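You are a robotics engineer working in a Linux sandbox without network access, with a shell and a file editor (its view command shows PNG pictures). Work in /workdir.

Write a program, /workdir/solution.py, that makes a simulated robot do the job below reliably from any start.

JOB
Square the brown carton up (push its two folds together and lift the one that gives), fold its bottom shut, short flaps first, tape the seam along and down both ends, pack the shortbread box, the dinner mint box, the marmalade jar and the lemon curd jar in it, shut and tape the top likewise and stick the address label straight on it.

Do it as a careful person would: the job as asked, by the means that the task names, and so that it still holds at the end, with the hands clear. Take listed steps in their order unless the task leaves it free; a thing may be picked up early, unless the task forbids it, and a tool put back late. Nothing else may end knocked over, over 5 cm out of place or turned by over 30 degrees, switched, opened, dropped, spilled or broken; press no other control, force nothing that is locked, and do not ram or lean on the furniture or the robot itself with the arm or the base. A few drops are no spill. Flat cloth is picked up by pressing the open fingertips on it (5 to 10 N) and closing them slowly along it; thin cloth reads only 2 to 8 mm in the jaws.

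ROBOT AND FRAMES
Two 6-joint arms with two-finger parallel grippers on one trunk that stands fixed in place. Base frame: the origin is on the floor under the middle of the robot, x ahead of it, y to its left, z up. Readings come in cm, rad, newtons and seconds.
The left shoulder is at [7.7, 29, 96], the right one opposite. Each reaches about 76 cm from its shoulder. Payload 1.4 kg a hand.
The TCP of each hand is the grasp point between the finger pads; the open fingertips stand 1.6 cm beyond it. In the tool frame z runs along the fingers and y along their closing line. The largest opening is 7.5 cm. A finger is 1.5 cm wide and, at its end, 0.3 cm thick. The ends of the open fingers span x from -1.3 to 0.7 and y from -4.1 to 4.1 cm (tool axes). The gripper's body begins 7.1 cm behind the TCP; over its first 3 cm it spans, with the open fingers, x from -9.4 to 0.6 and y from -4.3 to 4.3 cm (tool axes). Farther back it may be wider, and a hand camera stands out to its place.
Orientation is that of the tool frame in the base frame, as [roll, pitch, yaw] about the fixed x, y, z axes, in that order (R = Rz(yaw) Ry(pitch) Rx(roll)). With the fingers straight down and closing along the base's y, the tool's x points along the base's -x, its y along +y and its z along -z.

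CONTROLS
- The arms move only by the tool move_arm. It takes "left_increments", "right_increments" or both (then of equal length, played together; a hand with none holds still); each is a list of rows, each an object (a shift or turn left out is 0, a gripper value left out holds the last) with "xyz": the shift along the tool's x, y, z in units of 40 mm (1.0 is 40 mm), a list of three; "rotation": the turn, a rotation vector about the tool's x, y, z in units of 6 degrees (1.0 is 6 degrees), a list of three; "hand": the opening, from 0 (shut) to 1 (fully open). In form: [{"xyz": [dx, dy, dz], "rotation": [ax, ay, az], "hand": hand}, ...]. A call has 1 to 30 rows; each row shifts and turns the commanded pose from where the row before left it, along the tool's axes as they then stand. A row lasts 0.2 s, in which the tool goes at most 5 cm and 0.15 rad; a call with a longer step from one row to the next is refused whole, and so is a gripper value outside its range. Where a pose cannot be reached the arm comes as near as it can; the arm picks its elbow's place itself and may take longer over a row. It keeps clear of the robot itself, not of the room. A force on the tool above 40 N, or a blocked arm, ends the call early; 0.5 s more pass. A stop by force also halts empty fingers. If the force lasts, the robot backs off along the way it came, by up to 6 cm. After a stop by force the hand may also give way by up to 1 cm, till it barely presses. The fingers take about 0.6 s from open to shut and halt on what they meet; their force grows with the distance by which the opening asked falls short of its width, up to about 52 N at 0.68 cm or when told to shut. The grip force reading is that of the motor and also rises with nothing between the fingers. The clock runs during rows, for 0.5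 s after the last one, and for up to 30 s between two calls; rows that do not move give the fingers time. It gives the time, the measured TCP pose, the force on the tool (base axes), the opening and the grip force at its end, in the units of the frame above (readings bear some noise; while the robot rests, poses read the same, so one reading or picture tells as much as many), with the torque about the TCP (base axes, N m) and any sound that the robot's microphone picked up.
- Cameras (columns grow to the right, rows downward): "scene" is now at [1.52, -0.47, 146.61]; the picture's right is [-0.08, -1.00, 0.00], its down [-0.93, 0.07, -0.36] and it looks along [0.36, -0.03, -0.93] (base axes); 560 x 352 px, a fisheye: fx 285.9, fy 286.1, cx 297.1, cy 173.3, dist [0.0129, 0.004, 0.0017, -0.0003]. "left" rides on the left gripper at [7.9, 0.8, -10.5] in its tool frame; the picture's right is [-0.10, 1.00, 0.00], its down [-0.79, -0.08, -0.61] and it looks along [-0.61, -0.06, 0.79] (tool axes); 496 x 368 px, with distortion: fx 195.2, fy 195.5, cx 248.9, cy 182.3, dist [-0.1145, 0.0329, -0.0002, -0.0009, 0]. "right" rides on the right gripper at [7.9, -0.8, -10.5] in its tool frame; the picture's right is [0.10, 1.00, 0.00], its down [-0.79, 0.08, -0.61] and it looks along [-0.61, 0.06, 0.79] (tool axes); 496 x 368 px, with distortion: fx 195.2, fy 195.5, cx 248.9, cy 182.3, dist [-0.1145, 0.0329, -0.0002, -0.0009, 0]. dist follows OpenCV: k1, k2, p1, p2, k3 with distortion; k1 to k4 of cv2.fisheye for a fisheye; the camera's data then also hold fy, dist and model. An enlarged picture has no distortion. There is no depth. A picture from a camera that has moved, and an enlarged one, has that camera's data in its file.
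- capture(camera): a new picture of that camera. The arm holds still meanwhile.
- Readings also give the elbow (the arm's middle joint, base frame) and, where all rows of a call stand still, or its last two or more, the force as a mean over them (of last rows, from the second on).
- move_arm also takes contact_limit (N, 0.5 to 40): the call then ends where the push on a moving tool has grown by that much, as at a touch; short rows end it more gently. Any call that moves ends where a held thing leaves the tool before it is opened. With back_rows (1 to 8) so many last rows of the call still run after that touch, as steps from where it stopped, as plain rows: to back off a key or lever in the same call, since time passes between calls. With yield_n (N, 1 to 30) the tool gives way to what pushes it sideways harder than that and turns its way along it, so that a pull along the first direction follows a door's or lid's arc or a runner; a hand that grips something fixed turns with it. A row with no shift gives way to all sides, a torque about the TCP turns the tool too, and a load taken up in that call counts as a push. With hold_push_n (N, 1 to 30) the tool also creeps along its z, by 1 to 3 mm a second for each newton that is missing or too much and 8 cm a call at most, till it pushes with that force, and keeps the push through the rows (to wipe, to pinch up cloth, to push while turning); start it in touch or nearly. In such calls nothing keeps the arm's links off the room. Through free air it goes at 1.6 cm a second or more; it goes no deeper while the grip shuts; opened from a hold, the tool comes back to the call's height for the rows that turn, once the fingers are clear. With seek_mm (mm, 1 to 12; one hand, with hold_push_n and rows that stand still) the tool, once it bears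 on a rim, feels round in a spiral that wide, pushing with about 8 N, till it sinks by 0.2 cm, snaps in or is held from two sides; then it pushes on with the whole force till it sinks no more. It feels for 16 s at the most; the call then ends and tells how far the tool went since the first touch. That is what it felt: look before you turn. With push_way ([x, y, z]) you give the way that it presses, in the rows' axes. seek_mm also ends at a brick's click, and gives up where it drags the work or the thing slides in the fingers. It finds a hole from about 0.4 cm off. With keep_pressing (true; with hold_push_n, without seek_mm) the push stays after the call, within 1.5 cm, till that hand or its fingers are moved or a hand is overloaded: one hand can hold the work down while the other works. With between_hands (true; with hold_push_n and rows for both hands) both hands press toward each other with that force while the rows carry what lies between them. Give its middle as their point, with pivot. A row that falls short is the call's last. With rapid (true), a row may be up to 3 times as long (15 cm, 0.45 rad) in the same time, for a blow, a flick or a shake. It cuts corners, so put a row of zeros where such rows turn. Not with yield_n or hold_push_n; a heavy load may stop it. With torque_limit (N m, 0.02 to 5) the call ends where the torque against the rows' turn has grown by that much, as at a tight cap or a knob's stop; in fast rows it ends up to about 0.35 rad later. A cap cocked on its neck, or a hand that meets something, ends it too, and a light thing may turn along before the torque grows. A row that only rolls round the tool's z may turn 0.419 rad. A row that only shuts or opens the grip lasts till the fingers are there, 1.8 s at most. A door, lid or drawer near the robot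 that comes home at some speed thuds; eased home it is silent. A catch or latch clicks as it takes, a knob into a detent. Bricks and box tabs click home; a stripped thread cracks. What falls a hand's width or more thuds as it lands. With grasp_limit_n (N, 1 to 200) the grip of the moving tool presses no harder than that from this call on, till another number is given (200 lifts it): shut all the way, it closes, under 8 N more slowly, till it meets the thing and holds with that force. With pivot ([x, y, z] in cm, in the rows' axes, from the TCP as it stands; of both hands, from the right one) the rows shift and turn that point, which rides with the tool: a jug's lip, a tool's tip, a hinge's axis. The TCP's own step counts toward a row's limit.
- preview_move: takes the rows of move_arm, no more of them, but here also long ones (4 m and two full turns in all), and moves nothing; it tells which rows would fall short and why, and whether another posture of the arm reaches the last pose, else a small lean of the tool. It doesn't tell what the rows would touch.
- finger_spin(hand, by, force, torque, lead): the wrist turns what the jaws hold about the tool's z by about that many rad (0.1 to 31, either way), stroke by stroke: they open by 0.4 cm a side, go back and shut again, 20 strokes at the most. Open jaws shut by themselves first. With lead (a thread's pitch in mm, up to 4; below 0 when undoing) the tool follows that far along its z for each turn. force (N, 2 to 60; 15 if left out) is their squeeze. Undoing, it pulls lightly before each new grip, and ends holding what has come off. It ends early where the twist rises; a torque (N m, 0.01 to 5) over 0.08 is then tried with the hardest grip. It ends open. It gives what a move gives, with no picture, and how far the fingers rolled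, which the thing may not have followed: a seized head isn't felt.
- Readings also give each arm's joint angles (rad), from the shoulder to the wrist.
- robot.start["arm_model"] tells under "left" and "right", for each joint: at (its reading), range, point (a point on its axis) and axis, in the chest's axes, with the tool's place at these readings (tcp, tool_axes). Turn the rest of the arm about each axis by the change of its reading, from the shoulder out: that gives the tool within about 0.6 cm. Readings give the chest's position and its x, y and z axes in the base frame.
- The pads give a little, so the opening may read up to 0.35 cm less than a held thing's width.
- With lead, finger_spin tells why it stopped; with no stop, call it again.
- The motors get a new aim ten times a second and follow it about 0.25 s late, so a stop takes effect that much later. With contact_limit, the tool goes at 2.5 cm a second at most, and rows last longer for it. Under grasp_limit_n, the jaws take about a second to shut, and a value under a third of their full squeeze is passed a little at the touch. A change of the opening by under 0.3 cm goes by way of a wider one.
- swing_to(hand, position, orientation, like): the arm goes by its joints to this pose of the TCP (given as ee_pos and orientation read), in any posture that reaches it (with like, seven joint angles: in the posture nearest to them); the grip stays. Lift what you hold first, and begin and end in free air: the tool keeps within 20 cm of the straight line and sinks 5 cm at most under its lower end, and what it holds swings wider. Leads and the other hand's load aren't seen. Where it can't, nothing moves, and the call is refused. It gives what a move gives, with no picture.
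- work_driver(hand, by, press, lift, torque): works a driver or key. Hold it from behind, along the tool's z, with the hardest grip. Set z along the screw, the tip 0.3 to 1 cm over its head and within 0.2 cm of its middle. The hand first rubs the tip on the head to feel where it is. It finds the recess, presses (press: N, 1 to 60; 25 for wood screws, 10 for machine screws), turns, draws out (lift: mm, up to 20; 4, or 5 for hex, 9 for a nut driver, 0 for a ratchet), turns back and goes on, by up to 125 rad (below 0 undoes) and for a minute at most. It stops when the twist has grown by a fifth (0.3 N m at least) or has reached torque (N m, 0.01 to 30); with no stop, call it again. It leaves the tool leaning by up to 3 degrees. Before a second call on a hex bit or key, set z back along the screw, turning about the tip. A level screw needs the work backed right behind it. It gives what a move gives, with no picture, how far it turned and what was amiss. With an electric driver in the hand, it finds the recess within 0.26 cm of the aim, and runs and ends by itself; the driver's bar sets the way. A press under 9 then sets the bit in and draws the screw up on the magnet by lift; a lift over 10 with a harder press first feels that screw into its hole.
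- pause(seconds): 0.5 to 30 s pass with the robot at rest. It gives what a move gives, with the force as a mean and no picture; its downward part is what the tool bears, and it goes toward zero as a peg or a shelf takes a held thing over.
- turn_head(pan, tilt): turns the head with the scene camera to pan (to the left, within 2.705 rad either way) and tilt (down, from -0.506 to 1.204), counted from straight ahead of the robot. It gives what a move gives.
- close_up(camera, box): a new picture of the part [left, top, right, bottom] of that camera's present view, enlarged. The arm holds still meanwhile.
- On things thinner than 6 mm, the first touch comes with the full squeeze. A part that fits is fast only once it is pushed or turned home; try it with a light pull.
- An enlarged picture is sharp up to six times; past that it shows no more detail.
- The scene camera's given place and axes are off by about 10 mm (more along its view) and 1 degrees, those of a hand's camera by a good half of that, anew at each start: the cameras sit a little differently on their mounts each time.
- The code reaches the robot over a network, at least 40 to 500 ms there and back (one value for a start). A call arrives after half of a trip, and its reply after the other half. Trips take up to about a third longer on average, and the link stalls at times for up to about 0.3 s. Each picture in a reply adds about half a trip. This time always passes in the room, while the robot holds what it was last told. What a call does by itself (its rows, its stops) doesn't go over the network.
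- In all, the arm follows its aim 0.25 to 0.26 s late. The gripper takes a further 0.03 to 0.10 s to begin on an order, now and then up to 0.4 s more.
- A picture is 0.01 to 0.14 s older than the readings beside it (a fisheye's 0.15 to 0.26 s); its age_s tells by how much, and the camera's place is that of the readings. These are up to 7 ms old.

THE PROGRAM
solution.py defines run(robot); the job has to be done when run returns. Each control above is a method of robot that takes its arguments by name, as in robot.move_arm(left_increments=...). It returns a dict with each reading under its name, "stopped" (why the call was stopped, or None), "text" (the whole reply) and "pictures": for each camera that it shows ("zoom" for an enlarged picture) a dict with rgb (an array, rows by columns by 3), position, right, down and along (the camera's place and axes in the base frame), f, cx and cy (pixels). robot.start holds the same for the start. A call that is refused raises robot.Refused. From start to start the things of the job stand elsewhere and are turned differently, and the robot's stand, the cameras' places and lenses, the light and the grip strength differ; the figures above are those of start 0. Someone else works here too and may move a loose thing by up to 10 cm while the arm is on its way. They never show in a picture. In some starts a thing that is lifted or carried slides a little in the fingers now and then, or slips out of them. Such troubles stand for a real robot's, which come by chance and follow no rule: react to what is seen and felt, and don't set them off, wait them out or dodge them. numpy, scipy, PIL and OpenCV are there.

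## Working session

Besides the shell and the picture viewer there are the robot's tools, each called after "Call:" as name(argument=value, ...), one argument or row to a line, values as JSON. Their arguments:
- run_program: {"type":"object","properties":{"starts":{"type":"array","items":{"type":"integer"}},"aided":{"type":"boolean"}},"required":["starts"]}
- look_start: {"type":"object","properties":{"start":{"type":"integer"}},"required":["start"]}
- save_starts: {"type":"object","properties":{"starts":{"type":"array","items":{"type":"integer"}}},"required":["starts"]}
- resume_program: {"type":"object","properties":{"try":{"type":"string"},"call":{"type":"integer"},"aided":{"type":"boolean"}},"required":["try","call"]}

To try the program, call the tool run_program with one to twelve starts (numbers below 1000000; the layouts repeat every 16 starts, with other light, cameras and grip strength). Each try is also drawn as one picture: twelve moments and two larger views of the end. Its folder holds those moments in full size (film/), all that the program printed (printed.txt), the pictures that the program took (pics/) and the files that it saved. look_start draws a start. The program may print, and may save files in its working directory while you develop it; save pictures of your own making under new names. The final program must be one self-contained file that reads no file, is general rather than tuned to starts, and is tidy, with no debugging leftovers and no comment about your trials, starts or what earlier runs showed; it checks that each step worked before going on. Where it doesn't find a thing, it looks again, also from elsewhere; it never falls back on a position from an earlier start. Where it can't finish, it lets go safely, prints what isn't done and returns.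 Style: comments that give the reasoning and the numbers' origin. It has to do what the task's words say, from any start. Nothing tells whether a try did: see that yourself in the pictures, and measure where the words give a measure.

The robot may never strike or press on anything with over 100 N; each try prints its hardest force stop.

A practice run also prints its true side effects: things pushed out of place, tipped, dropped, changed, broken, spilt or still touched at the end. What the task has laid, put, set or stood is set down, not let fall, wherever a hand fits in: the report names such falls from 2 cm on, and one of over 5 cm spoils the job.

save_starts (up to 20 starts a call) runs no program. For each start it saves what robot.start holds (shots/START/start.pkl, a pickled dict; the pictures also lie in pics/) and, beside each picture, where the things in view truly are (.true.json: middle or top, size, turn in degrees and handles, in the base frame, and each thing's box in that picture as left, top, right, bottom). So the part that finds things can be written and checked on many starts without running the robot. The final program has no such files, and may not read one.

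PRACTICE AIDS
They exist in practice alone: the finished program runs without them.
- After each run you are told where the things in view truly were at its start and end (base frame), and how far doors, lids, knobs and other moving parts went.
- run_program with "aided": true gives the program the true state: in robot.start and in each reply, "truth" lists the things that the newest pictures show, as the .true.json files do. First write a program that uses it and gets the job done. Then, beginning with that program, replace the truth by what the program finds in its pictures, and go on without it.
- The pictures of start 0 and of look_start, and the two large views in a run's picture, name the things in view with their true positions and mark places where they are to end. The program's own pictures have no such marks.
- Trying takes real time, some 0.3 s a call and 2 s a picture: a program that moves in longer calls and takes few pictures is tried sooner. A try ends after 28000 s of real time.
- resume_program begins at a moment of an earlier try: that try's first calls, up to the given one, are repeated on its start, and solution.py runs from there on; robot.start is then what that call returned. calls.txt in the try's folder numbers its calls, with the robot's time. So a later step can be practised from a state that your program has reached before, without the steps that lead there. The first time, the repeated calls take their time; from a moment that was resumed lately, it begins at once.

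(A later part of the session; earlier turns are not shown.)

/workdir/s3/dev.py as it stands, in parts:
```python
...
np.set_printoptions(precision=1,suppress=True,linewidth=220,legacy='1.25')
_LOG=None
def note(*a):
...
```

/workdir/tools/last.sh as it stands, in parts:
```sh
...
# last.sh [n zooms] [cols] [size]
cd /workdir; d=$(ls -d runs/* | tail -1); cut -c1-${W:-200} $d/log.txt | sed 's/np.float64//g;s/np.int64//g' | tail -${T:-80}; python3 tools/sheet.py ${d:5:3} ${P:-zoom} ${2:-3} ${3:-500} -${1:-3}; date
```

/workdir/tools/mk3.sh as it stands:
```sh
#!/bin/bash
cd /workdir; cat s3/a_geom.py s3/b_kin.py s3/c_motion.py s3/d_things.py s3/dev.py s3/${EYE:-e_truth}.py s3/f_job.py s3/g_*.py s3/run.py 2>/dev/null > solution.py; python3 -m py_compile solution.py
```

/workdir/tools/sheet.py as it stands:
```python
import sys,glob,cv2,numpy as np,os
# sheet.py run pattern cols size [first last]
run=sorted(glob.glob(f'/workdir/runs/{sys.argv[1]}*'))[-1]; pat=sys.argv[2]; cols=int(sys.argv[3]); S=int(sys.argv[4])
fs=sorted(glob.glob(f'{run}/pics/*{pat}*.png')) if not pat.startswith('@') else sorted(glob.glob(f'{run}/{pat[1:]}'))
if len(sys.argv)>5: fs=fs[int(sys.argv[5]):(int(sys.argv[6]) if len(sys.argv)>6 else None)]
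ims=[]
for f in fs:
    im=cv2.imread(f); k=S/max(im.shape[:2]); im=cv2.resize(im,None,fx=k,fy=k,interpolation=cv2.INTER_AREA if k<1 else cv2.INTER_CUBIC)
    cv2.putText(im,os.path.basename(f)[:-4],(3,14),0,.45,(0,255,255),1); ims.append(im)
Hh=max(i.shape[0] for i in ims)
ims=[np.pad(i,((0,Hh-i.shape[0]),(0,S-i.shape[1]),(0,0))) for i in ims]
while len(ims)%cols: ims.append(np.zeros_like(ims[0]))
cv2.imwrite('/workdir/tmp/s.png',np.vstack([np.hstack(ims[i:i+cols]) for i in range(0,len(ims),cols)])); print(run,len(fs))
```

Call:
run_program(
  starts=[0,6],
  aided=true,
)

```text
start 0: the program crashed; ended at 0 s after 0 calls; force stops 0; side effects: none; picture: runs/044_start0/film.png
truly, at the start (base frame, cm): shortbread box middle [65.5, 14.0, 75.8], turned 95.0 degrees; brown carton inside top [43.0, 0.0, 82.8], turned -90.0 degrees; dinner mint box middle [66.2, -5.2, 75.5], turned 116.0 degrees; marmalade jar middle [49.9, 34.3, 77.0], turned 111.0 degrees; lemon curd jar middle [41.6, 35.6, 77.0], turned -94.0 degrees; address label middle [68.5, -23.5, 81.5], turned -90.0 degrees; brown carton left bottom flap middle [38.5, 3.5, 74.9], turned to 0.0 degrees (shut 90.0, open 0.0); brown carton front bottom flap middle [38.1, 0.0, 74.2], turned to 0.0 degrees (shut 90.0, open 0.0); brown carton left wall middle [47.5, 3.5, 74.9], turned to 2.0 degrees (shut 90.0, open 0.0); red tape gun middle [51.4, -41.6, 76.9], turned 10.0 degrees; brown carton right bottom flap middle [38.5, -20.5, 74.5], turned to -0.0 degrees (shut 90.0, open 0.0); brown carton left top flap middle [56.5, 3.5, 74.9], turned to 0.0 degrees (shut 90.0, open 0.0); brown carton back bottom flap middle [38.1, -17.0, 75.2], turned to 0.0 degrees (shut 90.0, open 0.0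); brown carton back wall middle [47.5, -17.0, 75.2], turned to 178.0 degrees (shut 90.0, open 0.0); microwave timer dial middle [58.0, 46.6, 100.7], turned to 0.0 degrees (shut 0.0, open 300.0); microwave power dial middle [58.0, 46.6, 110.4], turned to 180.0 degrees (shut 0.0, open 180.0)
truly, at the end (base frame, cm): shortbread box middle [65.5, 14.0, 75.8], turned 95.0 degrees; brown carton inside top [43.0, 0.0, 82.8], turned -90.0 degrees; dinner mint box middle [66.2, -5.2, 75.5], turned 116.0 degrees; marmalade jar middle [49.9, 34.3, 77.0], turned 111.0 degrees; lemon curd jar middle [41.6, 35.6, 77.0], turned -94.0 degrees; address label middle [68.5, -23.5, 81.5], turned -90.0 degrees; brown carton left bottom flap middle [38.5, 3.5, 74.9], turned to 0.0 degrees (shut 90.0, open 0.0); brown carton front bottom flap middle [38.1, 0.0, 74.2], turned to 0.0 degrees (shut 90.0, open 0.0); brown carton left wall middle [47.5, 3.5, 74.9], turned to 2.0 degrees (shut 90.0, open 0.0); red tape gun middle [51.4, -41.6, 76.9], turned 10.0 degrees; brown carton right bottom flap middle [38.5, -20.5, 74.5], turned to -0.0 degrees (shut 90.0, open 0.0); brown carton left top flap middle [56.5, 3.5, 74.9], turned to 0.0 degrees (shut 90.0, open 0.0); brown carton back bottom flap middle [38.1, -17.0, 75.2], turned to 0.0 degrees (shut 90.0, open 0.0); brown carton back wall middle [47.5, -17.0, 75.2], turned to 178.0 degrees (shut 90.0, open 0.0); microwave timer dial middle [58.0, 46.6, 100.7], turned to 0.0 degrees (shut 0.0, open 300.0); microwave power dial middle [58.0, 46.6, 110.4], turned to 180.0 degrees (shut 0.0, open 180.0)
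truly, parts that move: brown carton left bottom flap turns from 90 (shut) to 0 (open) degrees: 0 at the start, 0 to 0 on the way, 0 at the end; brown carton front bottom flap turns from 90 (shut) to 0 (open) degrees: 0 at the start, 0 to 0 on the way, 0 at the end; brown carton left wall turns from 90 (shut) to 0 (open) degrees: 2 at the start, 2 to 2 on the way, 2 at the end; brown carton right bottom flap turns from 90 (shut) to 0 (open) degrees: -0 at the start, -0 to -0 on the way, -0 at the end; brown carton left top flap turns from 90 (shut) to 0 (open) degrees: 0 at the start, 0 to 0 on the way, 0 at the end; brown carton back bottom flap turns from 90 (shut) to 0 (open) degrees: 0 at the start, 0 to 0 on the way, 0 at the end; brown carton back wall turns from 90 (shut) to 0 (open) degrees: 178 at the start, 178 to 178 on the way, 178 at the end; microwave timer dial turns from 0 (shut) to 300 (open) degrees: 0 at the start, 0 to 0 on the way, 0 at the end
Traceback (most recent call last):
  File "solution.py", line 571, in <module>
    if DRY:
       ^^^
NameError: name 'DRY' is not defined

start 6: the program crashed; ended at 0 s after 0 calls; force stops 0; side effects: none; picture: runs/044_start6/film.png
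truly, at the start (base frame, cm): brown carton middle [42.5, 0.0, 74.2], turned -90.0 degrees; shortbread box middle [60.8, 22.1, 75.8], turned -116.0 degrees; brown carton inside top [38.0, 0.0, 82.8], turned -90.0 degrees; dinner mint box middle [62.2, 9.3, 75.5], turned -116.0 degrees; marmalade jar middle [32.8, 25.0, 77.0], turned 98.0 degrees; lemon curd jar middle [50.6, 20.5, 77.0], turned 170.0 degrees; address label middle [63.5, -23.5, 81.5], turned -90.0 degrees; brown carton back bottom flap middle [33.1, -17.0, 75.2], turned to 0.0 degrees (shut 90.0, open 0.0); brown carton front bottom flap middle [33.1, 0.0, 74.2], turned to 0.0 degrees (shut 90.0, open 0.0); brown carton back wall middle [42.5, -17.0, 75.2], turned to 178.0 degrees (shut 90.0, open 0.0); brown carton left bottom flap middle [33.5, 3.5, 74.9], turned to 0.0 degrees (shut 90.0, open 0.0); brown carton left wall middle [42.5, 3.5, 74.9], turned to 2.0 degrees (shut 90.0, open 0.0); microwave timer dial middle [53.0, 46.6, 100.7], turned to 0.0 degrees (shut 0.0, open 300.0); brown carton back top flap middle [51.9, -17.0, 75.2], turned to 0.0 degrees (shut 90.0, open 0.0); microwave power dial middle [53.0, 46.6, 110.4], turned to 180.0 degrees (shut 0.0, open 180.0); brown carton front top flap middle [51.9, 0.0, 74.2], turned to 0.0 degrees (shut 90.0, open 0.0)
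truly, at the end (base frame, cm): brown carton middle [42.5, 0.0, 74.2], turned -90.0 degrees; shortbread box middle [60.8, 22.1, 75.8], turned -116.0 degrees; brown carton inside top [38.0, 0.0, 82.8], turned -90.0 degrees; dinner mint box middle [62.2, 9.3, 75.5], turned -116.0 degrees; marmalade jar middle [32.8, 25.0, 77.0], turned 98.0 degrees; lemon curd jar middle [50.6, 20.5, 77.0], turned 170.0 degrees; address label middle [63.5, -23.5, 81.5], turned -90.0 degrees; brown carton back bottom flap middle [33.1, -17.0, 75.2], turned to 0.0 degrees (shut 90.0, open 0.0); brown carton front bottom flap middle [33.1, 0.0, 74.2], turned to 0.0 degrees (shut 90.0, open 0.0); brown carton back wall middle [42.5, -17.0, 75.2], turned to 178.0 degrees (shut 90.0, open 0.0); brown carton left bottom flap middle [33.5, 3.5, 74.9], turned to 0.0 degrees (shut 90.0, open 0.0); brown carton left wall middle [42.5, 3.5, 74.9], turned to 2.0 degrees (shut 90.0, open 0.0); microwave timer dial middle [53.0, 46.6, 100.7], turned to 0.0 degrees (shut 0.0, open 300.0); brown carton back top flap middle [51.9, -17.0, 75.2], turned to 0.0 degrees (shut 90.0, open 0.0); microwave power dial middle [53.0, 46.6, 110.4], turned to 180.0 degrees (shut 0.0, open 180.0); brown carton front top flap middle [51.9, 0.0, 74.2], turned to 0.0 degrees (shut 90.0, open 0.0)
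truly, parts that move: brown carton back bottom flap turns from 90 (shut) to 0 (open) degrees: 0 at the start, 0 to 0 on the way, 0 at the end; brown carton front bottom flap turns from 90 (shut) to 0 (open) degrees: 0 at the start, 0 to 0 on the way, 0 at the end; brown carton back wall turns from 90 (shut) to 0 (open) degrees: 178 at the start, 178 to 178 on the way, 178 at the end; brown carton left bottom flap turns from 90 (shut) to 0 (open) degrees: 0 at the start, 0 to 0 on the way, 0 at the end; brown carton left wall turns from 90 (shut) to 0 (open) degrees: 2 at the start, 2 to 2 on the way, 2 at the end; microwave timer dial turns from 0 (shut) to 300 (open) degrees: 0 at the start, 0 to 0 on the way, 0 at the end; brown carton back top flap turns from 90 (shut) to 0 (open) degrees: 0 at the start, 0 to 0 on the way, 0 at the end; microwave power dial turns from 0 (shut) to 180 (open) degrees: 180 at the start, 180 to 180 on the way, 180 at the end
Traceback (most recent call last):
  File "solution.py", line 571, in <module>
    if DRY:
       ^^^
NameError: name 'DRY' is not defined
```

```bash
cd /workdir; sed -i "s/^_LOG=None/_LOG=None; DRY=bool(os.environ.get('DRY'))/" s3/dev.py; sed -i "/^DRY=/d" s3/e_truth.py; tools/mk3.sh; for i in 0 6; do python3 tools/dry3.py $i 2>&1 | tail -3; head -1 tmp/log.txt | cut -c1-250|sed 's/np.float64//g'; grep carry tmp/log.txt; done
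```

```text
dry ok 60 s 25 calls
beside 0.43 1 [array([ 0. , -4.4, -9. ]), array([ 0.6,  3.4, -9.4])]
carry [40.  -9.  87.6] 88 [0.23, 0.15]
carry [ 44.  -12.   87.6] 122 [0.25, 0.23]
dry ok 60 s 25 calls
beside 0.41 0 [array([ 0.9, -3.6, -9.3]), array([ 0.4,  3.6, -9.3])]
carry [36.  -9.  87.6] 88 [0.24, 0.16]
carry [ 40.  -12.   87.6] 122 [0.25, 0.24]
```

Call:
run_program(
  starts=[0,6],
  aided=true,
)

```text
start 0: the program ran to its end; ended at 61 s after 35 calls; force stops 0; side effects: none; picture: runs/045_start0/film.png
truly, at the start (base frame, cm): shortbread box middle [65.5, 14.0, 75.8], turned 95.0 degrees; brown carton inside top [43.0, 0.0, 82.8], turned -90.0 degrees; dinner mint box middle [66.2, -5.2, 75.5], turned 116.0 degrees; marmalade jar middle [49.9, 34.3, 77.0], turned 111.0 degrees; lemon curd jar middle [41.6, 35.6, 77.0], turned -94.0 degrees; address label middle [68.5, -23.5, 81.5], turned -90.0 degrees; brown carton left bottom flap middle [38.5, 3.5, 74.9], turned to 0.0 degrees (shut 90.0, open 0.0); brown carton front bottom flap middle [38.1, 0.0, 74.2], turned to 0.0 degrees (shut 90.0, open 0.0); brown carton left wall middle [47.5, 3.5, 74.9], turned to 2.0 degrees (shut 90.0, open 0.0); red tape gun middle [51.4, -41.6, 76.9], turned 10.0 degrees; brown carton right bottom flap middle [38.5, -20.5, 74.5], turned to -0.0 degrees (shut 90.0, open 0.0); brown carton left top flap middle [56.5, 3.5, 74.9], turned to 0.0 degrees (shut 90.0, open 0.0); brown carton back bottom flap middle [38.1, -17.0, 75.2], turned to 0.0 degrees (shut 90.0, open 0.0); brown carton back wall middle [47.5, -17.0, 75.2], turned to 178.0 degrees (shut 90.0, open 0.0); microwave timer dial middle [58.0, 46.6, 100.7], turned to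 0.0 degrees (shut 0.0, open 300.0); microwave power dial middle [58.0, 46.6, 110.4], turned to 180.0 degrees (shut 0.0, open 180.0)
truly, at the end (base frame, cm): brown carton middle [37.8, -16.5, 87.6], turned -58.0 degrees; shortbread box middle [65.5, 14.0, 75.8], turned 95.0 degrees; brown carton inside top [45.1, -11.8, 92.1], turned -58.0 degrees; marmalade jar middle [49.9, 34.3, 77.0], turned 111.0 degrees; lemon curd jar middle [41.6, 35.6, 77.0], turned -94.0 degrees; address label middle [68.5, -23.5, 81.5], turned -90.0 degrees; brown carton right wall middle [52.0, -22.6, 87.6], turned to 86.2 degrees (shut 90.0, open 0.0); brown carton left wall middle [38.9, -2.0, 87.6], turned to 86.2 degrees (shut 90.0, open 0.0); brown carton right bottom flap middle [52.0, -22.6, 96.6], turned to -0.0 degrees (shut 90.0, open 0.0); brown carton left top flap middle [39.0, -2.1, 78.7], turned to 1.2 degrees (shut 90.0, open 0.0); brown carton right top flap middle [52.0, -22.6, 78.7], turned to -0.0 degrees (shut 90.0, open 0.0); brown carton left bottom flap middle [38.9, -2.0, 96.6], turned to -0.0 degrees (shut 90.0, open 0.0); red tape gun middle [51.4, -41.6, 76.9], turned 10.0 degrees; brown carton back wall middle [53.0, -8.1, 87.6], turned to 93.8 degrees (shut 90.0, open 0.0); brown carton front bottom flap middle [37.8, -16.5, 97.0], turned to 0.1 degrees (shut 90.0, open 0.0); brown carton back bottom flap middle [53.0, -8.1, 97.0], turned to 0.0 degrees (shut 90.0, open 0.0)
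truly, parts that move: brown carton left bottom flap turns from 90 (shut) to 0 (open) degrees: 0 at the start, 0 to 0 on the way, -0 at the end; brown carton front bottom flap turns from 90 (shut) to 0 (open) degrees: 0 at the start, 0 to 0.1 on the way, 0.1 at the end; brown carton left wall turns from 90 (shut) to 0 (open) degrees: 2 at the start, 2 to 135 on the way, 86.2 at the end; brown carton right bottom flap turns from 90 (shut) to 0 (open) degrees: -0 at the start, -0 to -0 on the way, -0 at the end; brown carton left top flap turns from 90 (shut) to 0 (open) degrees: 0 at the start, 0 to 1.7 on the way, 1.2 at the end; brown carton back bottom flap turns from 90 (shut) to 0 (open) degrees: 0 at the start, 0 to 0 on the way, 0 at the end; brown carton back wall turns from 90 (shut) to 0 (open) degrees: 178 at the start, 45 to 178 on the way, 93.8 at the end; microwave timer dial turns from 0 (shut) to 300 (open) degrees: 0 at the start, 0 to 0 on the way, 0 at the end

start 6: the program crashed; ended at 10 s after 5 calls; force stops 1, the hardest at 40 N; side effects: none; picture: runs/045_start6/film.png
truly, at the start (base frame, cm): brown carton middle [42.5, 0.0, 74.2], turned -90.0 degrees; shortbread box middle [60.8, 22.1, 75.8], turned -116.0 degrees; brown carton inside top [38.0, 0.0, 82.8], turned -90.0 degrees; dinner mint box middle [62.2, 9.3, 75.5], turned -116.0 degrees; marmalade jar middle [32.8, 25.0, 77.0], turned 98.0 degrees; lemon curd jar middle [50.6, 20.5, 77.0], turned 170.0 degrees; address label middle [63.5, -23.5, 81.5], turned -90.0 degrees; brown carton back bottom flap middle [33.1, -17.0, 75.2], turned to 0.0 degrees (shut 90.0, open 0.0); brown carton front bottom flap middle [33.1, 0.0, 74.2], turned to 0.0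 degrees (shut 90.0, open 0.0); brown carton back wall middle [42.5, -17.0, 75.2], turned to 178.0 degrees (shut 90.0, open 0.0); brown carton left bottom flap middle [33.5, 3.5, 74.9], turned to 0.0 degrees (shut 90.0, open 0.0); brown carton left wall middle [42.5, 3.5, 74.9], turned to 2.0 degrees (shut 90.0, open 0.0); microwave timer dial middle [53.0, 46.6, 100.7], turned to 0.0 degrees (shut 0.0, open 300.0); brown carton back top flap middle [51.9, -17.0, 75.2], turned to 0.0 degrees (shut 90.0, open 0.0); microwave power dial middle [53.0, 46.6, 110.4], turned to 180.0 degrees (shut 0.0, open 180.0); brown carton front top flap middle [51.9, 0.0, 74.2], turned to 0.0 degrees (shut 90.0, open 0.0)
truly, at the end (base frame, cm): brown carton middle [42.5, 0.0, 74.2], turned -90.0 degrees; shortbread box middle [60.8, 22.1, 75.8], turned -116.0 degrees; brown carton inside top [38.0, 0.0, 82.8], turned -90.0 degrees; dinner mint box middle [62.2, 9.3, 75.5], turned -116.0 degrees; marmalade jar middle [32.8, 25.0, 77.0], turned 98.0 degrees; lemon curd jar middle [50.6, 20.5, 77.0], turned 170.0 degrees; address label middle [63.5, -23.5, 81.5], turned -90.0 degrees; brown carton left wall middle [42.5, 3.5, 74.9], turned to 2.0 degrees (shut 90.0, open 0.0); brown carton right wall middle [42.5, -20.5, 74.5], turned to 2.0 degrees (shut 90.0, open 0.0); brown carton left bottom flap middle [33.5, 3.5, 74.9], turned to 0.0 degrees (shut 90.0, open 0.0); red tape gun middle [46.4, -41.6, 76.9], turned 10.0 degrees; brown carton right bottom flap middle [33.5, -20.5, 74.5], turned to -0.0 degrees (shut 90.0, open 0.0); brown carton back wall middle [42.5, -17.0, 75.2], turned to 178.0 degrees (shut 90.0, open 0.0); brown carton left top flap middle [51.5, 3.5, 74.9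], turned to 0.0 degrees (shut 90.0, open 0.0); brown carton front bottom flap middle [33.1, 0.0, 74.2], turned to 0.0 degrees (shut 90.0, open 0.0); brown carton back bottom flap middle [33.1, -17.0, 75.2], turned to 0.0 degrees (shut 90.0, open 0.0)
truly, parts that move: brown carton back bottom flap turns from 90 (shut) to 0 (open) degrees: 0 at the start, 0 to 0 on the way, 0 at the end; brown carton front bottom flap turns from 90 (shut) to 0 (open) degrees: 0 at the start, 0 to 0 on the way, 0 at the end; brown carton back wall turns from 90 (shut) to 0 (open) degrees: 178 at the start, 178 to 178 on the way, 178 at the end; brown carton left bottom flap turns from 90 (shut) to 0 (open) degrees: 0 at the start, 0 to 0 on the way, 0 at the end; brown carton left wall turns from 90 (shut) to 0 (open) degrees: 2 at the start, 2 to 2 on the way, 2 at the end; microwave timer dial turns from 0 (shut) to 300 (open) degrees: 0 at the start, 0 to 0 on the way, 0 at the end; brown carton back top flap turns from 90 (shut) to 0 (open) degrees: 0 at the start, 0 to 0 on the way, 0 at the end; microwave power dial turns from 0 (shut) to 180 (open) degrees: 180 at the start, 180 to 180 on the way, 180 at the end
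Traceback (most recent call last):
  File "solution.py", line 839, in run
    j=Job(Count(robot)); j.survey(); j.square(); save(j,'square')
                                     ~~~~~~~~^^
  File "solution.py", line 702, in square
    fold, span = self.meet_folds(lower)
                 ~~~~~~~~~~~~~~~^^^^^^^
  File "solution.py", line 680, in meet_folds
    b.move({h: [pressing(h, offset(h, q, Z * (TABLE - 0.4 - start[h][2])), -Z * 2)]
    ~~~~~~^^^^^^^^^^^^^^^^^^^^^^^^^^^^^^^^^^^^^^^^^^^^^^^^^^^^^^^^^^^^^^^^^^^^^^^^^
  File "solution.py", line 346, in move
    raise Stopped(self.last['stopped'] or 'a pose is out of reach')
<run_path>.Stopped: stopped in row 6 (left hand): the force on the tool passed its limit at 40 N (the readings are from after the stop); the commanded pose is now the measured one
```

```bash
cd /workdir; for s in 0 6; do cat runs/045_start$s/log.txt | sed 's/np.float64//g;s/array//g' | cut -c1-200; done; python3 tools/sheet.py 045_start0 zoom 4 390 -8 2>&1 | tail -1
```

```text
beside 0.43 1 [([ 0. , -4.4, -9. ]), ([ 0.6,  3.4, -9.4])]
   [([-1., 14.,  1.]), ([ -2., -24.,  -5.])]
   [([-0., 11.,  2.]), ([ -0., -19.,   4.])]
   [([0., 5., 1.]), ([  0., -16.,   1.])]
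   [([-1., -8.,  4.]), ([-1.,  2.,  2.])]
squeeze {'left': ([ 0. ,  0. , -0.2]), 'right': ([0. , 0. , 0.3])} -0.99
(2, 28) [ 0.1 -1.6  0.7] [  0.1 -40.    0.9] | C[47.7, 0.8, 74.2] y-90.0 t0 wall 2 bot 0 -0 0 0 top 0 nan 0 nan
(38, 5) [ 0.2 -3.6  0.5] [ -0.  -41.    9.4] | C[47.8, -2.1, 74.2] y-90.0 t0 wall 33 bot 0 -0 0 0 top 0 nan nan 0
apart 39.45
(118, 2.5) [ -0.  -12.6   0.7] [ -0.  -28.8  12.4] | C[47.5, -15.8, 74.3] y-92.0 t1 wall 135 bot 0 -0 nan 0 top 2 -0 nan -0
(148, 3) [-0.2  3.5 12.1] [  0.4 -26.5  12.1] | C[48.0, -14.0, 74.2] y-92.0 t0 wall 135 bot -0 -0 0 0 top nan -0 nan -0
(75, 0) [-0.1  3.5 12.2] [  0.1 -39.8  15.1] | C[48.0, -14.0, 74.2] y-92.0 t0 wall 92 bot -0 -0 nan 0 top nan -0 nan -0
  see [ 48.  -13.9  82.9] 87.9 91 off [ 0.5 -2.8 -2.1  0.1] res 0.04 4 [0, 0, 0, 0]
== ckpt square call 23 t 32.0
carry [40.  -9.  87.6] 88 [0.23, 0.17]
clamped [([ 0.1, 11.8,  1.1]), ([ -0.7, -12.4,  -0. ])] | C[48.5, -13.9, 74.2] y-92.0 t0 wall 88 bot -0 -0 nan 0 top 1 -0 nan nan
carried [([ 0.3, 12.1,  0.6]), ([ -0.4, -12.4,   0.6])] | C[32.1, -8.5, 87.8] y-90.0 t90 wall 85 bot -0 -0 0 0 top 1 -0 nan nan
  see [40.7 -9.2 87.6] 89.9 85 off [ 0.8 -0.1  1.9 -0. ] res 0.03 4 [0, 0, 0, 0]
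== ckpt stand call 30 t 52.2
carry [ 44.  -12.   87.6] 122 [0.25, 0.23]
clamped [([-0.4, 11.9,  1.1]), ([ -0. , -12.4,   0.5])] | C[32.6, -9.0, 87.6] y-88.0 t90 wall 86 bot -0 -0 0 0 top 1 -0 nan nan
carried [([-6. ,  9.6,  1.7]), ([  6.9, -11.1,  -0.1])] | C[37.9, -16.8, 87.6] y-58.0 t90 wall 87 bot -0 -0 0 nan top 1 -0 -0 nan
  see [ 45.4 -12.3  87.6] 122.6 86 off [ 1.   0.5  0.6 -0. ] res 0.04 4 [0, 0, 0, 0]
== ckpt work call 35 t 61.3
beside 0.41 0 [([ 0.9, -3.6, -9.3]), ([ 0.4,  3.6, -9.3])]
STOP 5 stopped in row 6 (left hand): the force on the tool passed its limit at 40 N (the readings are from after the 
/workdir/runs/045_start0 8
```

View /workdir/tmp/s.png

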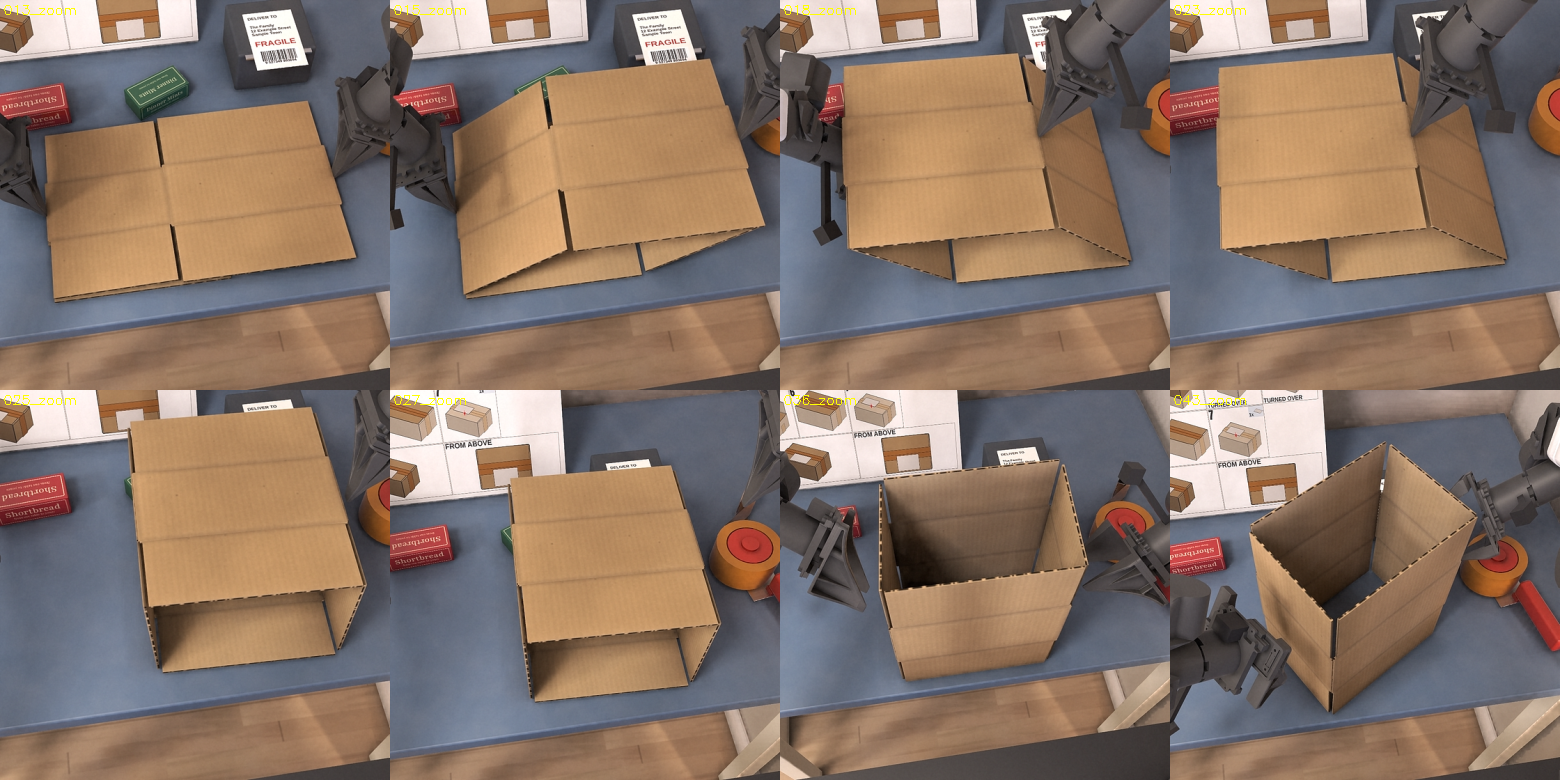

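```bash
cd /workdir; cat exp/boxlib.py; cat exp/gun2.py; echo ----; cat exp/e25.py; echo ----; cat exp/e29.py
```

```text
HALF={'left':11.9,'right':11.9,'far':8.5,'near':8.5}
class Carton:
    def __init__(s,c,psi,rim):
        s.c=V(c[0],c[1],rim); s.u=heading(psi); s.w=cross(s.u,Z); s.ang=dict.fromkeys(HALF,0.)
    def out(s,k): return {'left':s.u,'right':-s.u,'far':s.w,'near':-s.w}[k]
    def flap(s,k,a):
        o=s.out(k); return s.c+o*HALF[k]+Z*(0 if k in SIDE else .4), Z*cos(a)-o*sin(a), o*cos(a)+Z*sin(a)
    def put(s,room,**ang):
        s.ang.update(ang); A=np.column_stack([s.u,-s.w,Z]); h=s.c[2]-74
        room.put('box body',s.c-Z*h/2,A,(24.3,17.3,h))
        for k,a in s.ang.items():
            hinge,along,n=s.flap(k,a)
            room.put('box flap '+k,hinge+along*4.25,np.column_stack([along,cross(n,along),n]),(8.5,16.2 if k in SIDE else 24.2,.4))
import os
def truebox(b,rim,dry=None):
    if dry and os.environ.get("DRY"): return Carton(*dry,rim)
    t=b.robot.truth; w=[V(*t['brown carton '+k+' wall']['centre']) for k in('left','right')]
    d=w[0]-w[1]; d*=np.sign(d[1]); return Carton((w[0]+w[1])/2,azimuth(d),rim)
def furnish(b):
    r=b.room; r.put('table',V(60,-8,69),I3,(60,100,10))
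    for n,t in b.robot.truth.items():
        if 'size' in t and 'centre' in t and 'carton' not in n:
            if 'label' in n: r.put('dispenser',V(*t['centre'][:2],77.7)+V(3,0,0),I3,(16,13,7.6))
            else: r.put(n,V(*t['centre']),rot(Z,t['yaw']),t['size'])
    r.put('microwave',V(75,62,100),I3,(34,36,60)); r.put('leaflet',V(82,0,95),I3,(4,45,40))
def IN(inw,be): return frame(inw*sin(be)-Z*cos(be),inw*cos(be)+Z*sin(be))
def OUT(inw,be): return frame(inw*sin(be)-Z*cos(be),-inw*cos(be)-Z*sin(be))
def fromold(robot,run,name):
    n,d,v=pickle.load(open(glob.glob(f'/workdir/runs/{run}*/ck_{name}.pkl')[0],'rb'))
    b=Arms(robot); b.last=d['last']; b.told={h:solve(h,*d['cmd'][h])[0] for h in SIDE}; b.scene=d['scene']
    b.robot=Count(robot); b.robot.calls=n
    for t in json.load(open('/workdir/shots/0/pics/000_scene.true.json'))['things']+b.last['truth']: b.robot.truth[t['name']]=t
    return b,v
import json

def clamp_plan(b,h,keys,half=12.2,prefer=0):
    s=SIDE[h]; g=b.room.gauge(ignore=['box']); best=None
    for kind,betas in((OUT,(55,62,70,78)),(IN,(45,37,55,65,75))):
        for ph in range(-80,61,5):
            sc=[];qs=[]
            for P,psi,turn in keys:
                u=heading(psi); o=[]
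                for i,be in enumerate(betas):
                    R=rot(u,ph+turn)@kind(-s*u,be); q,sl=solve(h,P+s*u*half-R@TIP,R); v=min(sl.min(),.25)
                    if v>0: v=min(v,g(spheres(h,q,7.5)).min()/10)
                    o.append((v-.005*i,be,q))
                v,be,q=max(o,key=lambda x:x[0]); sc.append(v); qs.append(q)
                if v<0: break
            v=min(sc)-abs(ph-prefer)*.001
            if best is None or v>best[0]: best=(v,kind.__name__,ph,qs)
    print('clamp',h,best[:3]); return best[3]
def offset(h,q,d):
    p,R=tool_pose(h,q); return reach(h,p+d,R)
HEEL=V(-9.4,0,-5.7)
def getc(v):
    c=Carton.__new__(Carton); c.__dict__.update(v['c']); return c
MID=(HEEL+V(-.7,0,1.6))/2
def bar(b,c,z,F=0,go=False,du=0,dw=3):
    h='right'; R=IN(c.u,40)
    q,sh=fit_pose(h,c.c+c.w*dw+Z*(z+.3)+c.u*du,MID,R,b.gauge(h,ignore=['box flap left','box flap right','box body']),weight=np.array([8*c.w,c.u,2*Z]),room=.7)
    q2=pressing(h,q,-F*Z,MID)
    b.travel(h,q2,0) if go else b.move({h:[q2]},speed=8)
    print('bar',z,F,round(sh,2),flaps(b),b.point(h,HEEL)-c.c,b.point(h)-c.c,rvec(tool_pose(h,q)[1]@R.T)*57)
def edgefold(b,c,h,k,a,Fr=0,Ft=0,up=0,go=False,du=0,b0=0):
    c.put(b.room,**{k:a}); hinge,along,n=c.flap(k,a); p=hinge+along*(8.5+up)+c.u*du; E=V(-3.2,0,-1)
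    R=OUT(-c.out(k),b0+a*.7)
    q,sh=fit_pose(h,p,E,R,b.gauge(h,touch=['box flap '+k,'box body']),room=1.2,weight=np.array([4*c.u,c.w,2*Z]))
    q2=pressing(h,q,-Fr*along-Ft*n,E)
    b.travel(h,q2,0) if go else b.move({h:[q2]},speed=8)
    print(k,a,Fr,Ft,round(sh,2),flaps(b),b.point(h,E)-p,rvec(tool_pose(h,q)[1]@R.T)*57,whois(b,h,q,0,touch=['box flap '+k,'box body']))
def fold(b,c,h,k,a,F=0,off=.4,r=6,go=False,du=0,be=None,Fr=0):
    c.put(b.room,**{k:a}); hinge,along,n=c.flap(k,a); p=hinge+along*r+n*off+c.u*du
    R=IN(-c.out(k),be or np.interp(a,[0,90],[55,35])) if k=='far' else OUT(-c.out(k),be or 45)
    q,sh=fit_pose(h,p,TIP,R,b.gauge(h,touch=['box flap '+k,'box body']),room=1.2)
    q2=pressing(h,q,-F*n-Fr*along)
    b.travel(h,q2,0) if go else b.move({h:[q2]},speed=8)
    print(k,a,F,round(sh,2),flaps(b),b.point(h)-p,rvec(tool_pose(h,q)[1]@R.T)*57,whois(b,h,q,0,touch=['box flap '+k,'box body']))
def stroke(b,c,h,k,keys,R0,E=TIP,go=True,weight=I3,room=2):
    """keys: a, r, off, du, force along -n, force along -along"""
    R=R0
    for i,(a,r,off,du,Fn,Fr) in enumerate(keys):
        c.put(b.room,**{k:a}); hinge,along,n=c.flap(k,a); p=hinge+along*r+n*off+c.u*du
        touch=['box flap','box body']
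        q,sh=fit_pose(h,p,E,R,b.gauge(h,touch=touch),room=room,weight=weight); R=tool_pose(h,q)[1]
        q2=pressing(h,q,-Fn*n-Fr*along,E)
        b.travel(h,q2,0,touch=['box flap '+k] if 0 else ()) if go and not i else b.move({h:[q2]},speed=8)
        print(k,a,round(sh,2),flaps(b),b.point(h,E)-p,rvec(R@R0.T)*57,whois(b,h,q,0,touch=touch))
def both(b,c,qs,go,gap,speed=10,rest=0,touch=()):
    if go:
        for h in qs: b.travel(h,qs[h],gap,touch=touch)
    else: b.move({h:[q] for h,q in qs.items()},{h:gap for h in qs},speed=speed,rest=rest)
def short(b,c,a,r=6,off=.35,F=0,gap=7.5,go=False,rest=0):
    w={}; c.put(b.room,left=a,right=a); info=[]
    for h in SIDE:
        hinge,along,n=c.flap(h,a); p=hinge+r*along+off*n; E=V(0,0,1.7)
        R=OUT(-c.out(h),np.interp(a,[0,90,150],[55,42,25]))
        q,sh=fit_pose(h,p,E,R,None,gap,np.array([n,c.w,8*along]))
        w[h]=pressing(h,q,-F*n,E); info.append((round(sh,2),whois(b,h,q,gap,touch=['box flap '+h,'box body'])[0]))
    both(b,c,w,go,gap,rest=rest); print('short',a,F,flaps(b),info)
def longf(b,c,a,r=6.5,off=.45,F=0,go=False,rest=0,du=2,be=50,who=(('left','far'),('right','near'))):
    w={}; c.put(b.room,near=a,far=a); info=[]; P={}
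    for h,k in who:
        hinge,along,n=c.flap(k,a); p=P[h]=hinge+r*along+off*n+c.out(h)*du
        R=rot(cross(Z,c.out(k)),20)@OUT(-c.out(h),be)
        q,sh=fit_pose(h,p,TIP,R,b.room.gauge(touch=['box flap','box body']),0)
        w[h]=pressing(h,q,-F*n); info.append((round(sh,2),(rvec(tool_pose(h,q)[1]@R.T)*57).round()))
    info.append(whois(b,'left',w['left'],0,touch=['box'],other=w['right'])[0])
    both(b,c,w,go,0,rest=rest); print('long',a,F,flaps(b),[b.point(h)-P[h] for h in P],info)
def straddle(b,c,z,F=0,gap=7.5,du=7,be=40,go=False,dw=0):
    h='left'; R=OUT(-c.u,be); p=c.c+c.u*du+Z*(z+.7)+c.w*dw
    q,sh=fit_pose(h,p,TIP,R,b.gauge(h,touch=['box']),gap,np.array([8*c.u,c.w,3*Z]))
    both(b,c,{h:pressing(h,q,-F*Z)},go,gap); print('straddle',z,F,round(sh,2),flaps(b),b.point(h)-p)
def longservo(b,c,who=(('left','far'),('right','near')),be=50):
    def pose(h,k,a,off=.4):
        hinge,along,n=c.flap(k,a); p=hinge+np.interp(a,[30,90],[6.8,5.2])*along+off*n+c.out(h)*np.interp(a,[45,90],[.7,3])
        R=rot(cross(Z,c.out(k)),np.interp(a,[0,90],[5,20]))@OUT(-c.out(h),be)
        return fit_pose(h,p,TIP,R,b.room.gauge(touch=['box flap','box body'],ignore=['box flap']),0)[0],n
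    c.put(b.room,near=0,far=0)
    for h,k in who: b.travel(h,pose(h,k,0,3)[0],0)
    b.move({h:[pose(h,k,0,1)[0]] for h,k in who},speed=8)
    A={h:0. for h,k in who}; F={h:4. for h,k in who}
    for it in range(14):
        w={}
        for h,k in who:
            q,n=pose(h,k,min(90,A[h]+14)); w[h]=[pressing(h,q,-F[h]*n)]
        b.move(w,speed=10)
        for h,k in who:
            d=b.point(h)-c.flap(k,0)[0]; a=math.degrees(math.atan2(-d@c.out(k),d[2]))+3
            gain=a-A[h]; A[h]=max(A[h],a) if not os.environ.get('DRY') else A[h]+14
            F[h]=min(16,max(3,F[h]+np.clip((12-gain)*.2,-1.5,2)))
        print('long',{h:(round(A[h]),round(F[h],1)) for h in A},flaps(b))
        if min(A.values())>80: break
    b.move({h:[pressing(h,pose(h,k,90)[0],-13*Z)] for h,k in who},speed=10,rest=10); print(flaps(b)); zoom(b,c.c,45)
    b.move({h:[pose(h,k,65)[0],offset(h,pose(h,k,40,1.5)[0],Z*2+c.out(h)*3)] for h,k in who},speed=10); print(flaps(b))
NOTCH=V(-5.4,0,-3.7)
def press(b,c,k,a,Fv=0,Fh=0,up=0,du=4,go=False,skew=40,h='left',at=NOTCH,rest=0,dw=0):
    c.put(b.room,**{k:a}); hinge,along,n=c.flap(k,a); d=unit(-SIDE[h]*c.u*cos(skew)-c.w*sin(skew)); R=IN(d,40)
    p=hinge+along*8.5+Z*up+c.u*du+c.w*dw
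    q,sh=fit_pose(h,p,at,R,b.gauge(h,touch=['box'],ignore=['box flap']),0,np.array([6*cross(d,Z),2*d,Z]))
    both(b,c,{h:pressing(h,q,-Fv*Z-Fh*c.out(k),at)},go,0,rest=rest)
    print(k,a,Fv,round(sh,2),flaps(b),b.point(h,at)-p,(rvec(tool_pose(h,q)[1]@R.T)*57).round(),whois(b,h,q,0,ignore=['box flap '+k])[0])
def pin(b,c,k,a,F=0,off=.3,r=5.5,du=7,go=False,h='left'):
    c.put(b.room,**{k:a}); hinge,along,n=c.flap(k,a); p=hinge+along*r+n*off+c.out(h)*du
    R=rot(cross(Z,c.out(k)),10)@OUT(-c.out(h),40)
    q,sh=fit_pose(h,p,TIP,R,b.gauge(h,touch=['box']),0)
    both(b,c,{h:pressing(h,q,-F*unit(n+Z))},go,0); print('pin',a,F,round(sh,2),flaps(b),b.point(h)-p)
ROLLER=V(14.1,-5,0); COM=V(-9.6,4.5,0); MG=4.4
def gunpose(t):
    Rg=rot(Z,t['yaw']); return V(*t['centre'])+Rg@ROLLER,Rg
GUNS=np.array([(0,0,z,1.25) for z in(-1.5,0,1.5)]+[(-1.7,2.2,z,.5) for z in(-2,0,2)]+[(-10.6+3.2*cos(a),5.7+3.2*sin(a),0,2.7) for a in range(0,360,45)]+[(x,3.3,0,1.4) for x in(-18,-21,-24,-26.5,-28.5)]+[(x,y,-2.7,.4) for x,y in((-4,-.6),(-8,-.4),(-12,-.2),(-16,0))])
class Gun:
    def __init__(s,b,G,Rg):
        p,R=b.pose('right'); s.o=R.T@(G-p); s.M=R.T@Rg
        b.load['right']=np.c_[s.o+GUNS[:,:3]@s.M.T,GUNS[:,3]]
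    def q(s,G,Rg,F=ZERO,w=1.):
        R=Rg@s.M.T; q,sh=fit_pose('right',G,s.o,R,spare=.08); R2=tool_pose('right',q)[1]
        if norm(rvec(R2@R.T))>.02: print('   lean',rvec(R2@R.T)*57,sh)
        W=Z*MG*w
        return pressing('right',q,F+W,s.o,cross(R2@s.M@COM,W)/100)
    def now(s,b):
        p,R=b.pose('right'); return p+R@s.o,R@s.M
def upright(t,a):
    hd=cos(a)*t+sin(a)*Z; zg=cross(Z,t); return np.column_stack([-hd,cross(zg,-hd),zg])
def truegun(t,R0):
    c=V(*t['centre']); hd=V(*t['handles'][0])-c
    def f(v):
        R=rmat(v)@R0; e=heading(t['yaw']); hz=np.abs(R[2])@V(30.7,12.5,5.8)
        return np.r_[(R@V(-9.34,-1.7,0)-hd)/.05,(np.degrees(np.arccos(np.clip(R[2,2],-1,1)))-t['tilt'])/.3,cross(e,R[:,0])[2]/(.005*np.hypot(*R[:2,0])+1e-3),(hz-np.diff(t['foot_top_z']))/.1,v*.1]
    R=rmat(least_squares(f,np.zeros(3)).x)@R0
    return c+R@ROLLER,R
def recal(gun,b):
    if os.environ.get('DRY') or 'red tape gun' not in b.robot.now: return 'nocal'
    g,R=gun.now(b); G,Rg=truegun(b.robot.now['red tape gun'],R); gun.__init__(b,G,Rg)
    return f'cal {G-g} {np.degrees(rvec(Rg@R.T)).round(1)}'
def getgun(v):
    g=Gun.__new__(Gun); g.__dict__.update(v['gun']); return g
def gstep(b,c,gun,tag,u,z,a,Fu=0,Fz=0,pic=0,rest=0,speed=8,also=None):
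    S=c.c+c.u*u+Z*z; R=upright(c.u,a)
    try: b.move({'right':[gun.q(S,R,c.u*Fu+Z*Fz)],**(also or {})},speed=speed,rest=rest)
    except Stopped as e: print(e)
    cal=recal(gun,b); g,R2=gun.now(b); d=g-S; r=np.degrees(rvec(R2@R.T))
    print(tag,u,z,a,'err uwz',V(d@c.u,d@c.w,d[2]).round(1),V(r@c.u,r@c.w,r[2]).round(),flaps(b).split(' top')[0],'F',b.last['right_force'],[k for k in b.robot.now if 'tape' in k and 'gun' not in k])
    if pic: zoom(b,g-c.u*3,pic)
def lookfrom(b,h,eye,target):
    al=unit(target-eye); best=None
    Rc=np.column_stack([V(-.1*SIDE[h],1,0),V(-.79,-.08*SIDE[h],-.61),V(-.61,-.06*SIDE[h],.79)]); U,_,W=np.linalg.svd(Rc); Rc=U@W
    for sp in range(0,360,30):
        R=rot(al,sp)@frame(al,Z+.01*X)@Rc.T
        p=eye-R@V(7.9,.8*SIDE[h],-10.5); q,sl=solve(h,p,R)
        sc=min(sl.min(),.3,b.gauge(h)(spheres(h,q,0)).min()/10)-.02*norm(q-b.told[h])
        if best is None or sc>best[0]: best=(sc,q)
    print('look',best[0]); b.travel(h,best[1],0); return b.robot.capture(camera=h)
----
def run(robot):
    b,v=restore(robot,'024','bar'); c=getc(v)
    bar(b,c,8,dw=-3); c=truebox(b,92.6,((41,-14),110)); c.put(b.room,left=69,right=57)
    short(b,c,55,off=2.5,go=True); short(b,c,90,F=3); short(b,c,115,F=4.5); short(b,c,135,F=5,r=6.3,rest=25); short(b,c,100,F=1); short(b,c,70,off=1.5); short(b,c,50,off=4)
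    c.put(b.room,left=90,right=90); c=truebox(b,92.6,((41,-14),110)); c.put(b.room,left=90,right=90)
    zoom(b,c.c,45); save(b,'short',c=c.__dict__)
    longf(b,c,0,off=3,go=True); longf(b,c,0,off=1)
    for a,F in((10,5),(30,6),(50,6),(70,7)): longf(b,c,a,F=F)
    longf(b,c,90,F=9,r=5,du=3,rest=10); zoom(b,c.c,45)
    longf(b,c,65,F=1,r=5.5,du=3); longf(b,c,35,off=2.5,du=5)
    c.put(b.room,near=48,far=48); zoom(b,c.c,45); save(b,'long',c=c.__dict__)
    # gun
    h='right'; G,Rg=gunpose({'centre':[51.4,-41.6,76.9],'yaw':10}); H=G+Rg@V(-22,3.3,0)
    b.room.drop('red tape')
    b.travel('left',offset('left',b.told['left'],c.u*10+Z*3))
    b.travel(h,reach(h,H+Z*8,Rg@DOWN),5.2); b.shift(h,-8.5*Z,speed=10); b.grip(h,0); gun=Gun(b,G,Rg); print(b.gap(h))
    G2=V(51,-38,76.9); R2=rot(Z,60)
    b.move({h:[gun.q(G+Z*3,Rg),gun.q(G2+Z*3,R2),gun.q(G2,R2)]},speed=12); b.move({h:[gun.q(G2,R2,w=0)]}); b.load[h]=None; b.grip(h,5.2); b.shift(h,Z*9)
    head(b,-.45,1.1); print(b.robot.now.get('red tape gun'))
    G,Rg=(G2,R2) if os.environ.get('DRY') else gunpose(b.robot.now['red tape gun'])
    H=G+Rg@V(-20.5,3.3,0); Rr=Rg@rot(Y,-20)@rot(Z,180)@DOWN
    q,sh=fit_pose(h,H-.5*Z,ZERO,Rr); print(sh,q,rvec(tool_pose(h,q)[1]@Rr.T))
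    b.travel(h,reach(h,H+Z*8,Rr)); b.shift(h,-8.5*Z,speed=10); b.grip(h,0); gun=Gun(b,G,Rg); print(b.gap(h))
    b.move({h:[gun.q(G+Z*10,Rg)]}); print(recal(gun,b))
    S=c.c-c.u*19+Z*4
    b.travel(h,gun.q(S,upright(c.u,110))); head(b,-.3,1.1); print(recal(gun,b)); zoom(b,S,50)
    straddle(b,c,9,go=True); straddle(b,c,4,4); straddle(b,c,2,10); straddle(b,c,0,16,gap=5); zoom(b,c.c,45)
    save(b,'hold',c=c.__dict__,gun=gun.__dict__)
----
def run(robot):
    b,v=restore(robot,'029','short'); c=getc(v); b.room.put('wall',V(50,-66,100),I3,(110,10,100))
    b.travel('right',offset('right',b.told['right'],-c.u*12+Z*3),5.2)
    press(b,c,'far',0,up=4,go=True); press(b,c,'far',0,2); press(b,c,'far',0,8)
    for a,Fv,Fh in((12,10,2),(25,10,2),(40,8,1),(60,6,0),(80,6,0)): press(b,c,'far',a,Fv,Fh)
    press(b,c,'far',45,up=2); press(b,c,'far',45,up=6); c=truebox(b,92.6,((41,-14),110)); c.put(b.room,left=90,right=90,far=45)
    pin(b,c,'far',45,off=3,go=True); pin(b,c,'far',50,3); pin(b,c,'far',70,6); pin(b,c,'far',90,10)
    k=dict(h='right',du=-7,skew=-40)
    press(b,c,'near',0,up=4,go=True,**k); press(b,c,'near',0,2,**k); press(b,c,'near',0,8,**k); zoom(b,c.c,45)
    for a,Fv,Fh in((12,10,2),(25,10,2),(40,8,1),(60,6,0),(80,6,0)): press(b,c,'near',a,Fv,Fh,**k)
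    press(b,c,'near',90,18,up=.3,**k); zoom(b,c.c,45)
    b.move({'left':[offset('left',b.joints('left'),Z*3)]}); straddle(b,c,3,gap=5); straddle(b,c,0,5,gap=5); straddle(b,c,0,16,gap=5)
    b.move({'right':[offset('right',b.joints('right'),Z*4)]}); print(flaps(b)); zoom(b,c.c,45)
    assert os.environ.get('DRY') or min(b.robot.now[f'brown carton {k} bottom flap']['now'] for k in('front','back'))>60
    save(b,'long',c=c.__dict__)
    h='right'; G,Rg=gunpose({'centre':[51.4,-41.6,76.9],'yaw':10}); H=G+Rg@V(-22,3.3,0)
    b.room.drop('red tape')
    b.travel(h,reach(h,H+Z*8,Rg@DOWN),5.2); b.shift(h,-8.5*Z,speed=10); b.grip(h,0); gun=Gun(b,G,Rg); print(b.gap(h))
    G2=V(53.5,-31,76.9); R2=rot(Z,54)
    b.move({h:[gun.q(G+Z*3,Rg),gun.q(G2+Z*3,R2),gun.q(G2,R2)]},speed=12); b.move({h:[gun.q(G2,R2,w=0)]}); b.load[h]=None; b.grip(h,5.2); b.shift(h,Z*9)
    head(b,-.45,1.1); print(b.robot.now.get('red tape gun'))
    G,Rg=(G2,R2) if os.environ.get('DRY') else gunpose(b.robot.now['red tape gun'])
    H=G+Rg@V(-20.5,3.3,0); Rr=Rg@rot(Y,-5)@rot(Z,180)@DOWN
    q,sh=fit_pose(h,H-.5*Z,ZERO,Rr); print(sh,q,rvec(tool_pose(h,q)[1]@Rr.T),whois(b,h,q,5,ignore=['table']))
    b.travel(h,reach(h,H+Z*8,Rr)); b.shift(h,-8.5*Z,speed=10); b.grip(h,0); gun=Gun(b,G,Rg); print(b.gap(h))
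    b.move({h:[gun.q(G+Z*10,Rg)]}); print(recal(gun,b))
    S=c.c-c.u*19+Z*4
    b.travel(h,gun.q(S,upright(c.u,110))); head(b,-.3,1.1); print(recal(gun,b)); zoom(b,S,50)
    print(flaps(b)); save(b,'hold',c=c.__dict__,gun=gun.__dict__)
```

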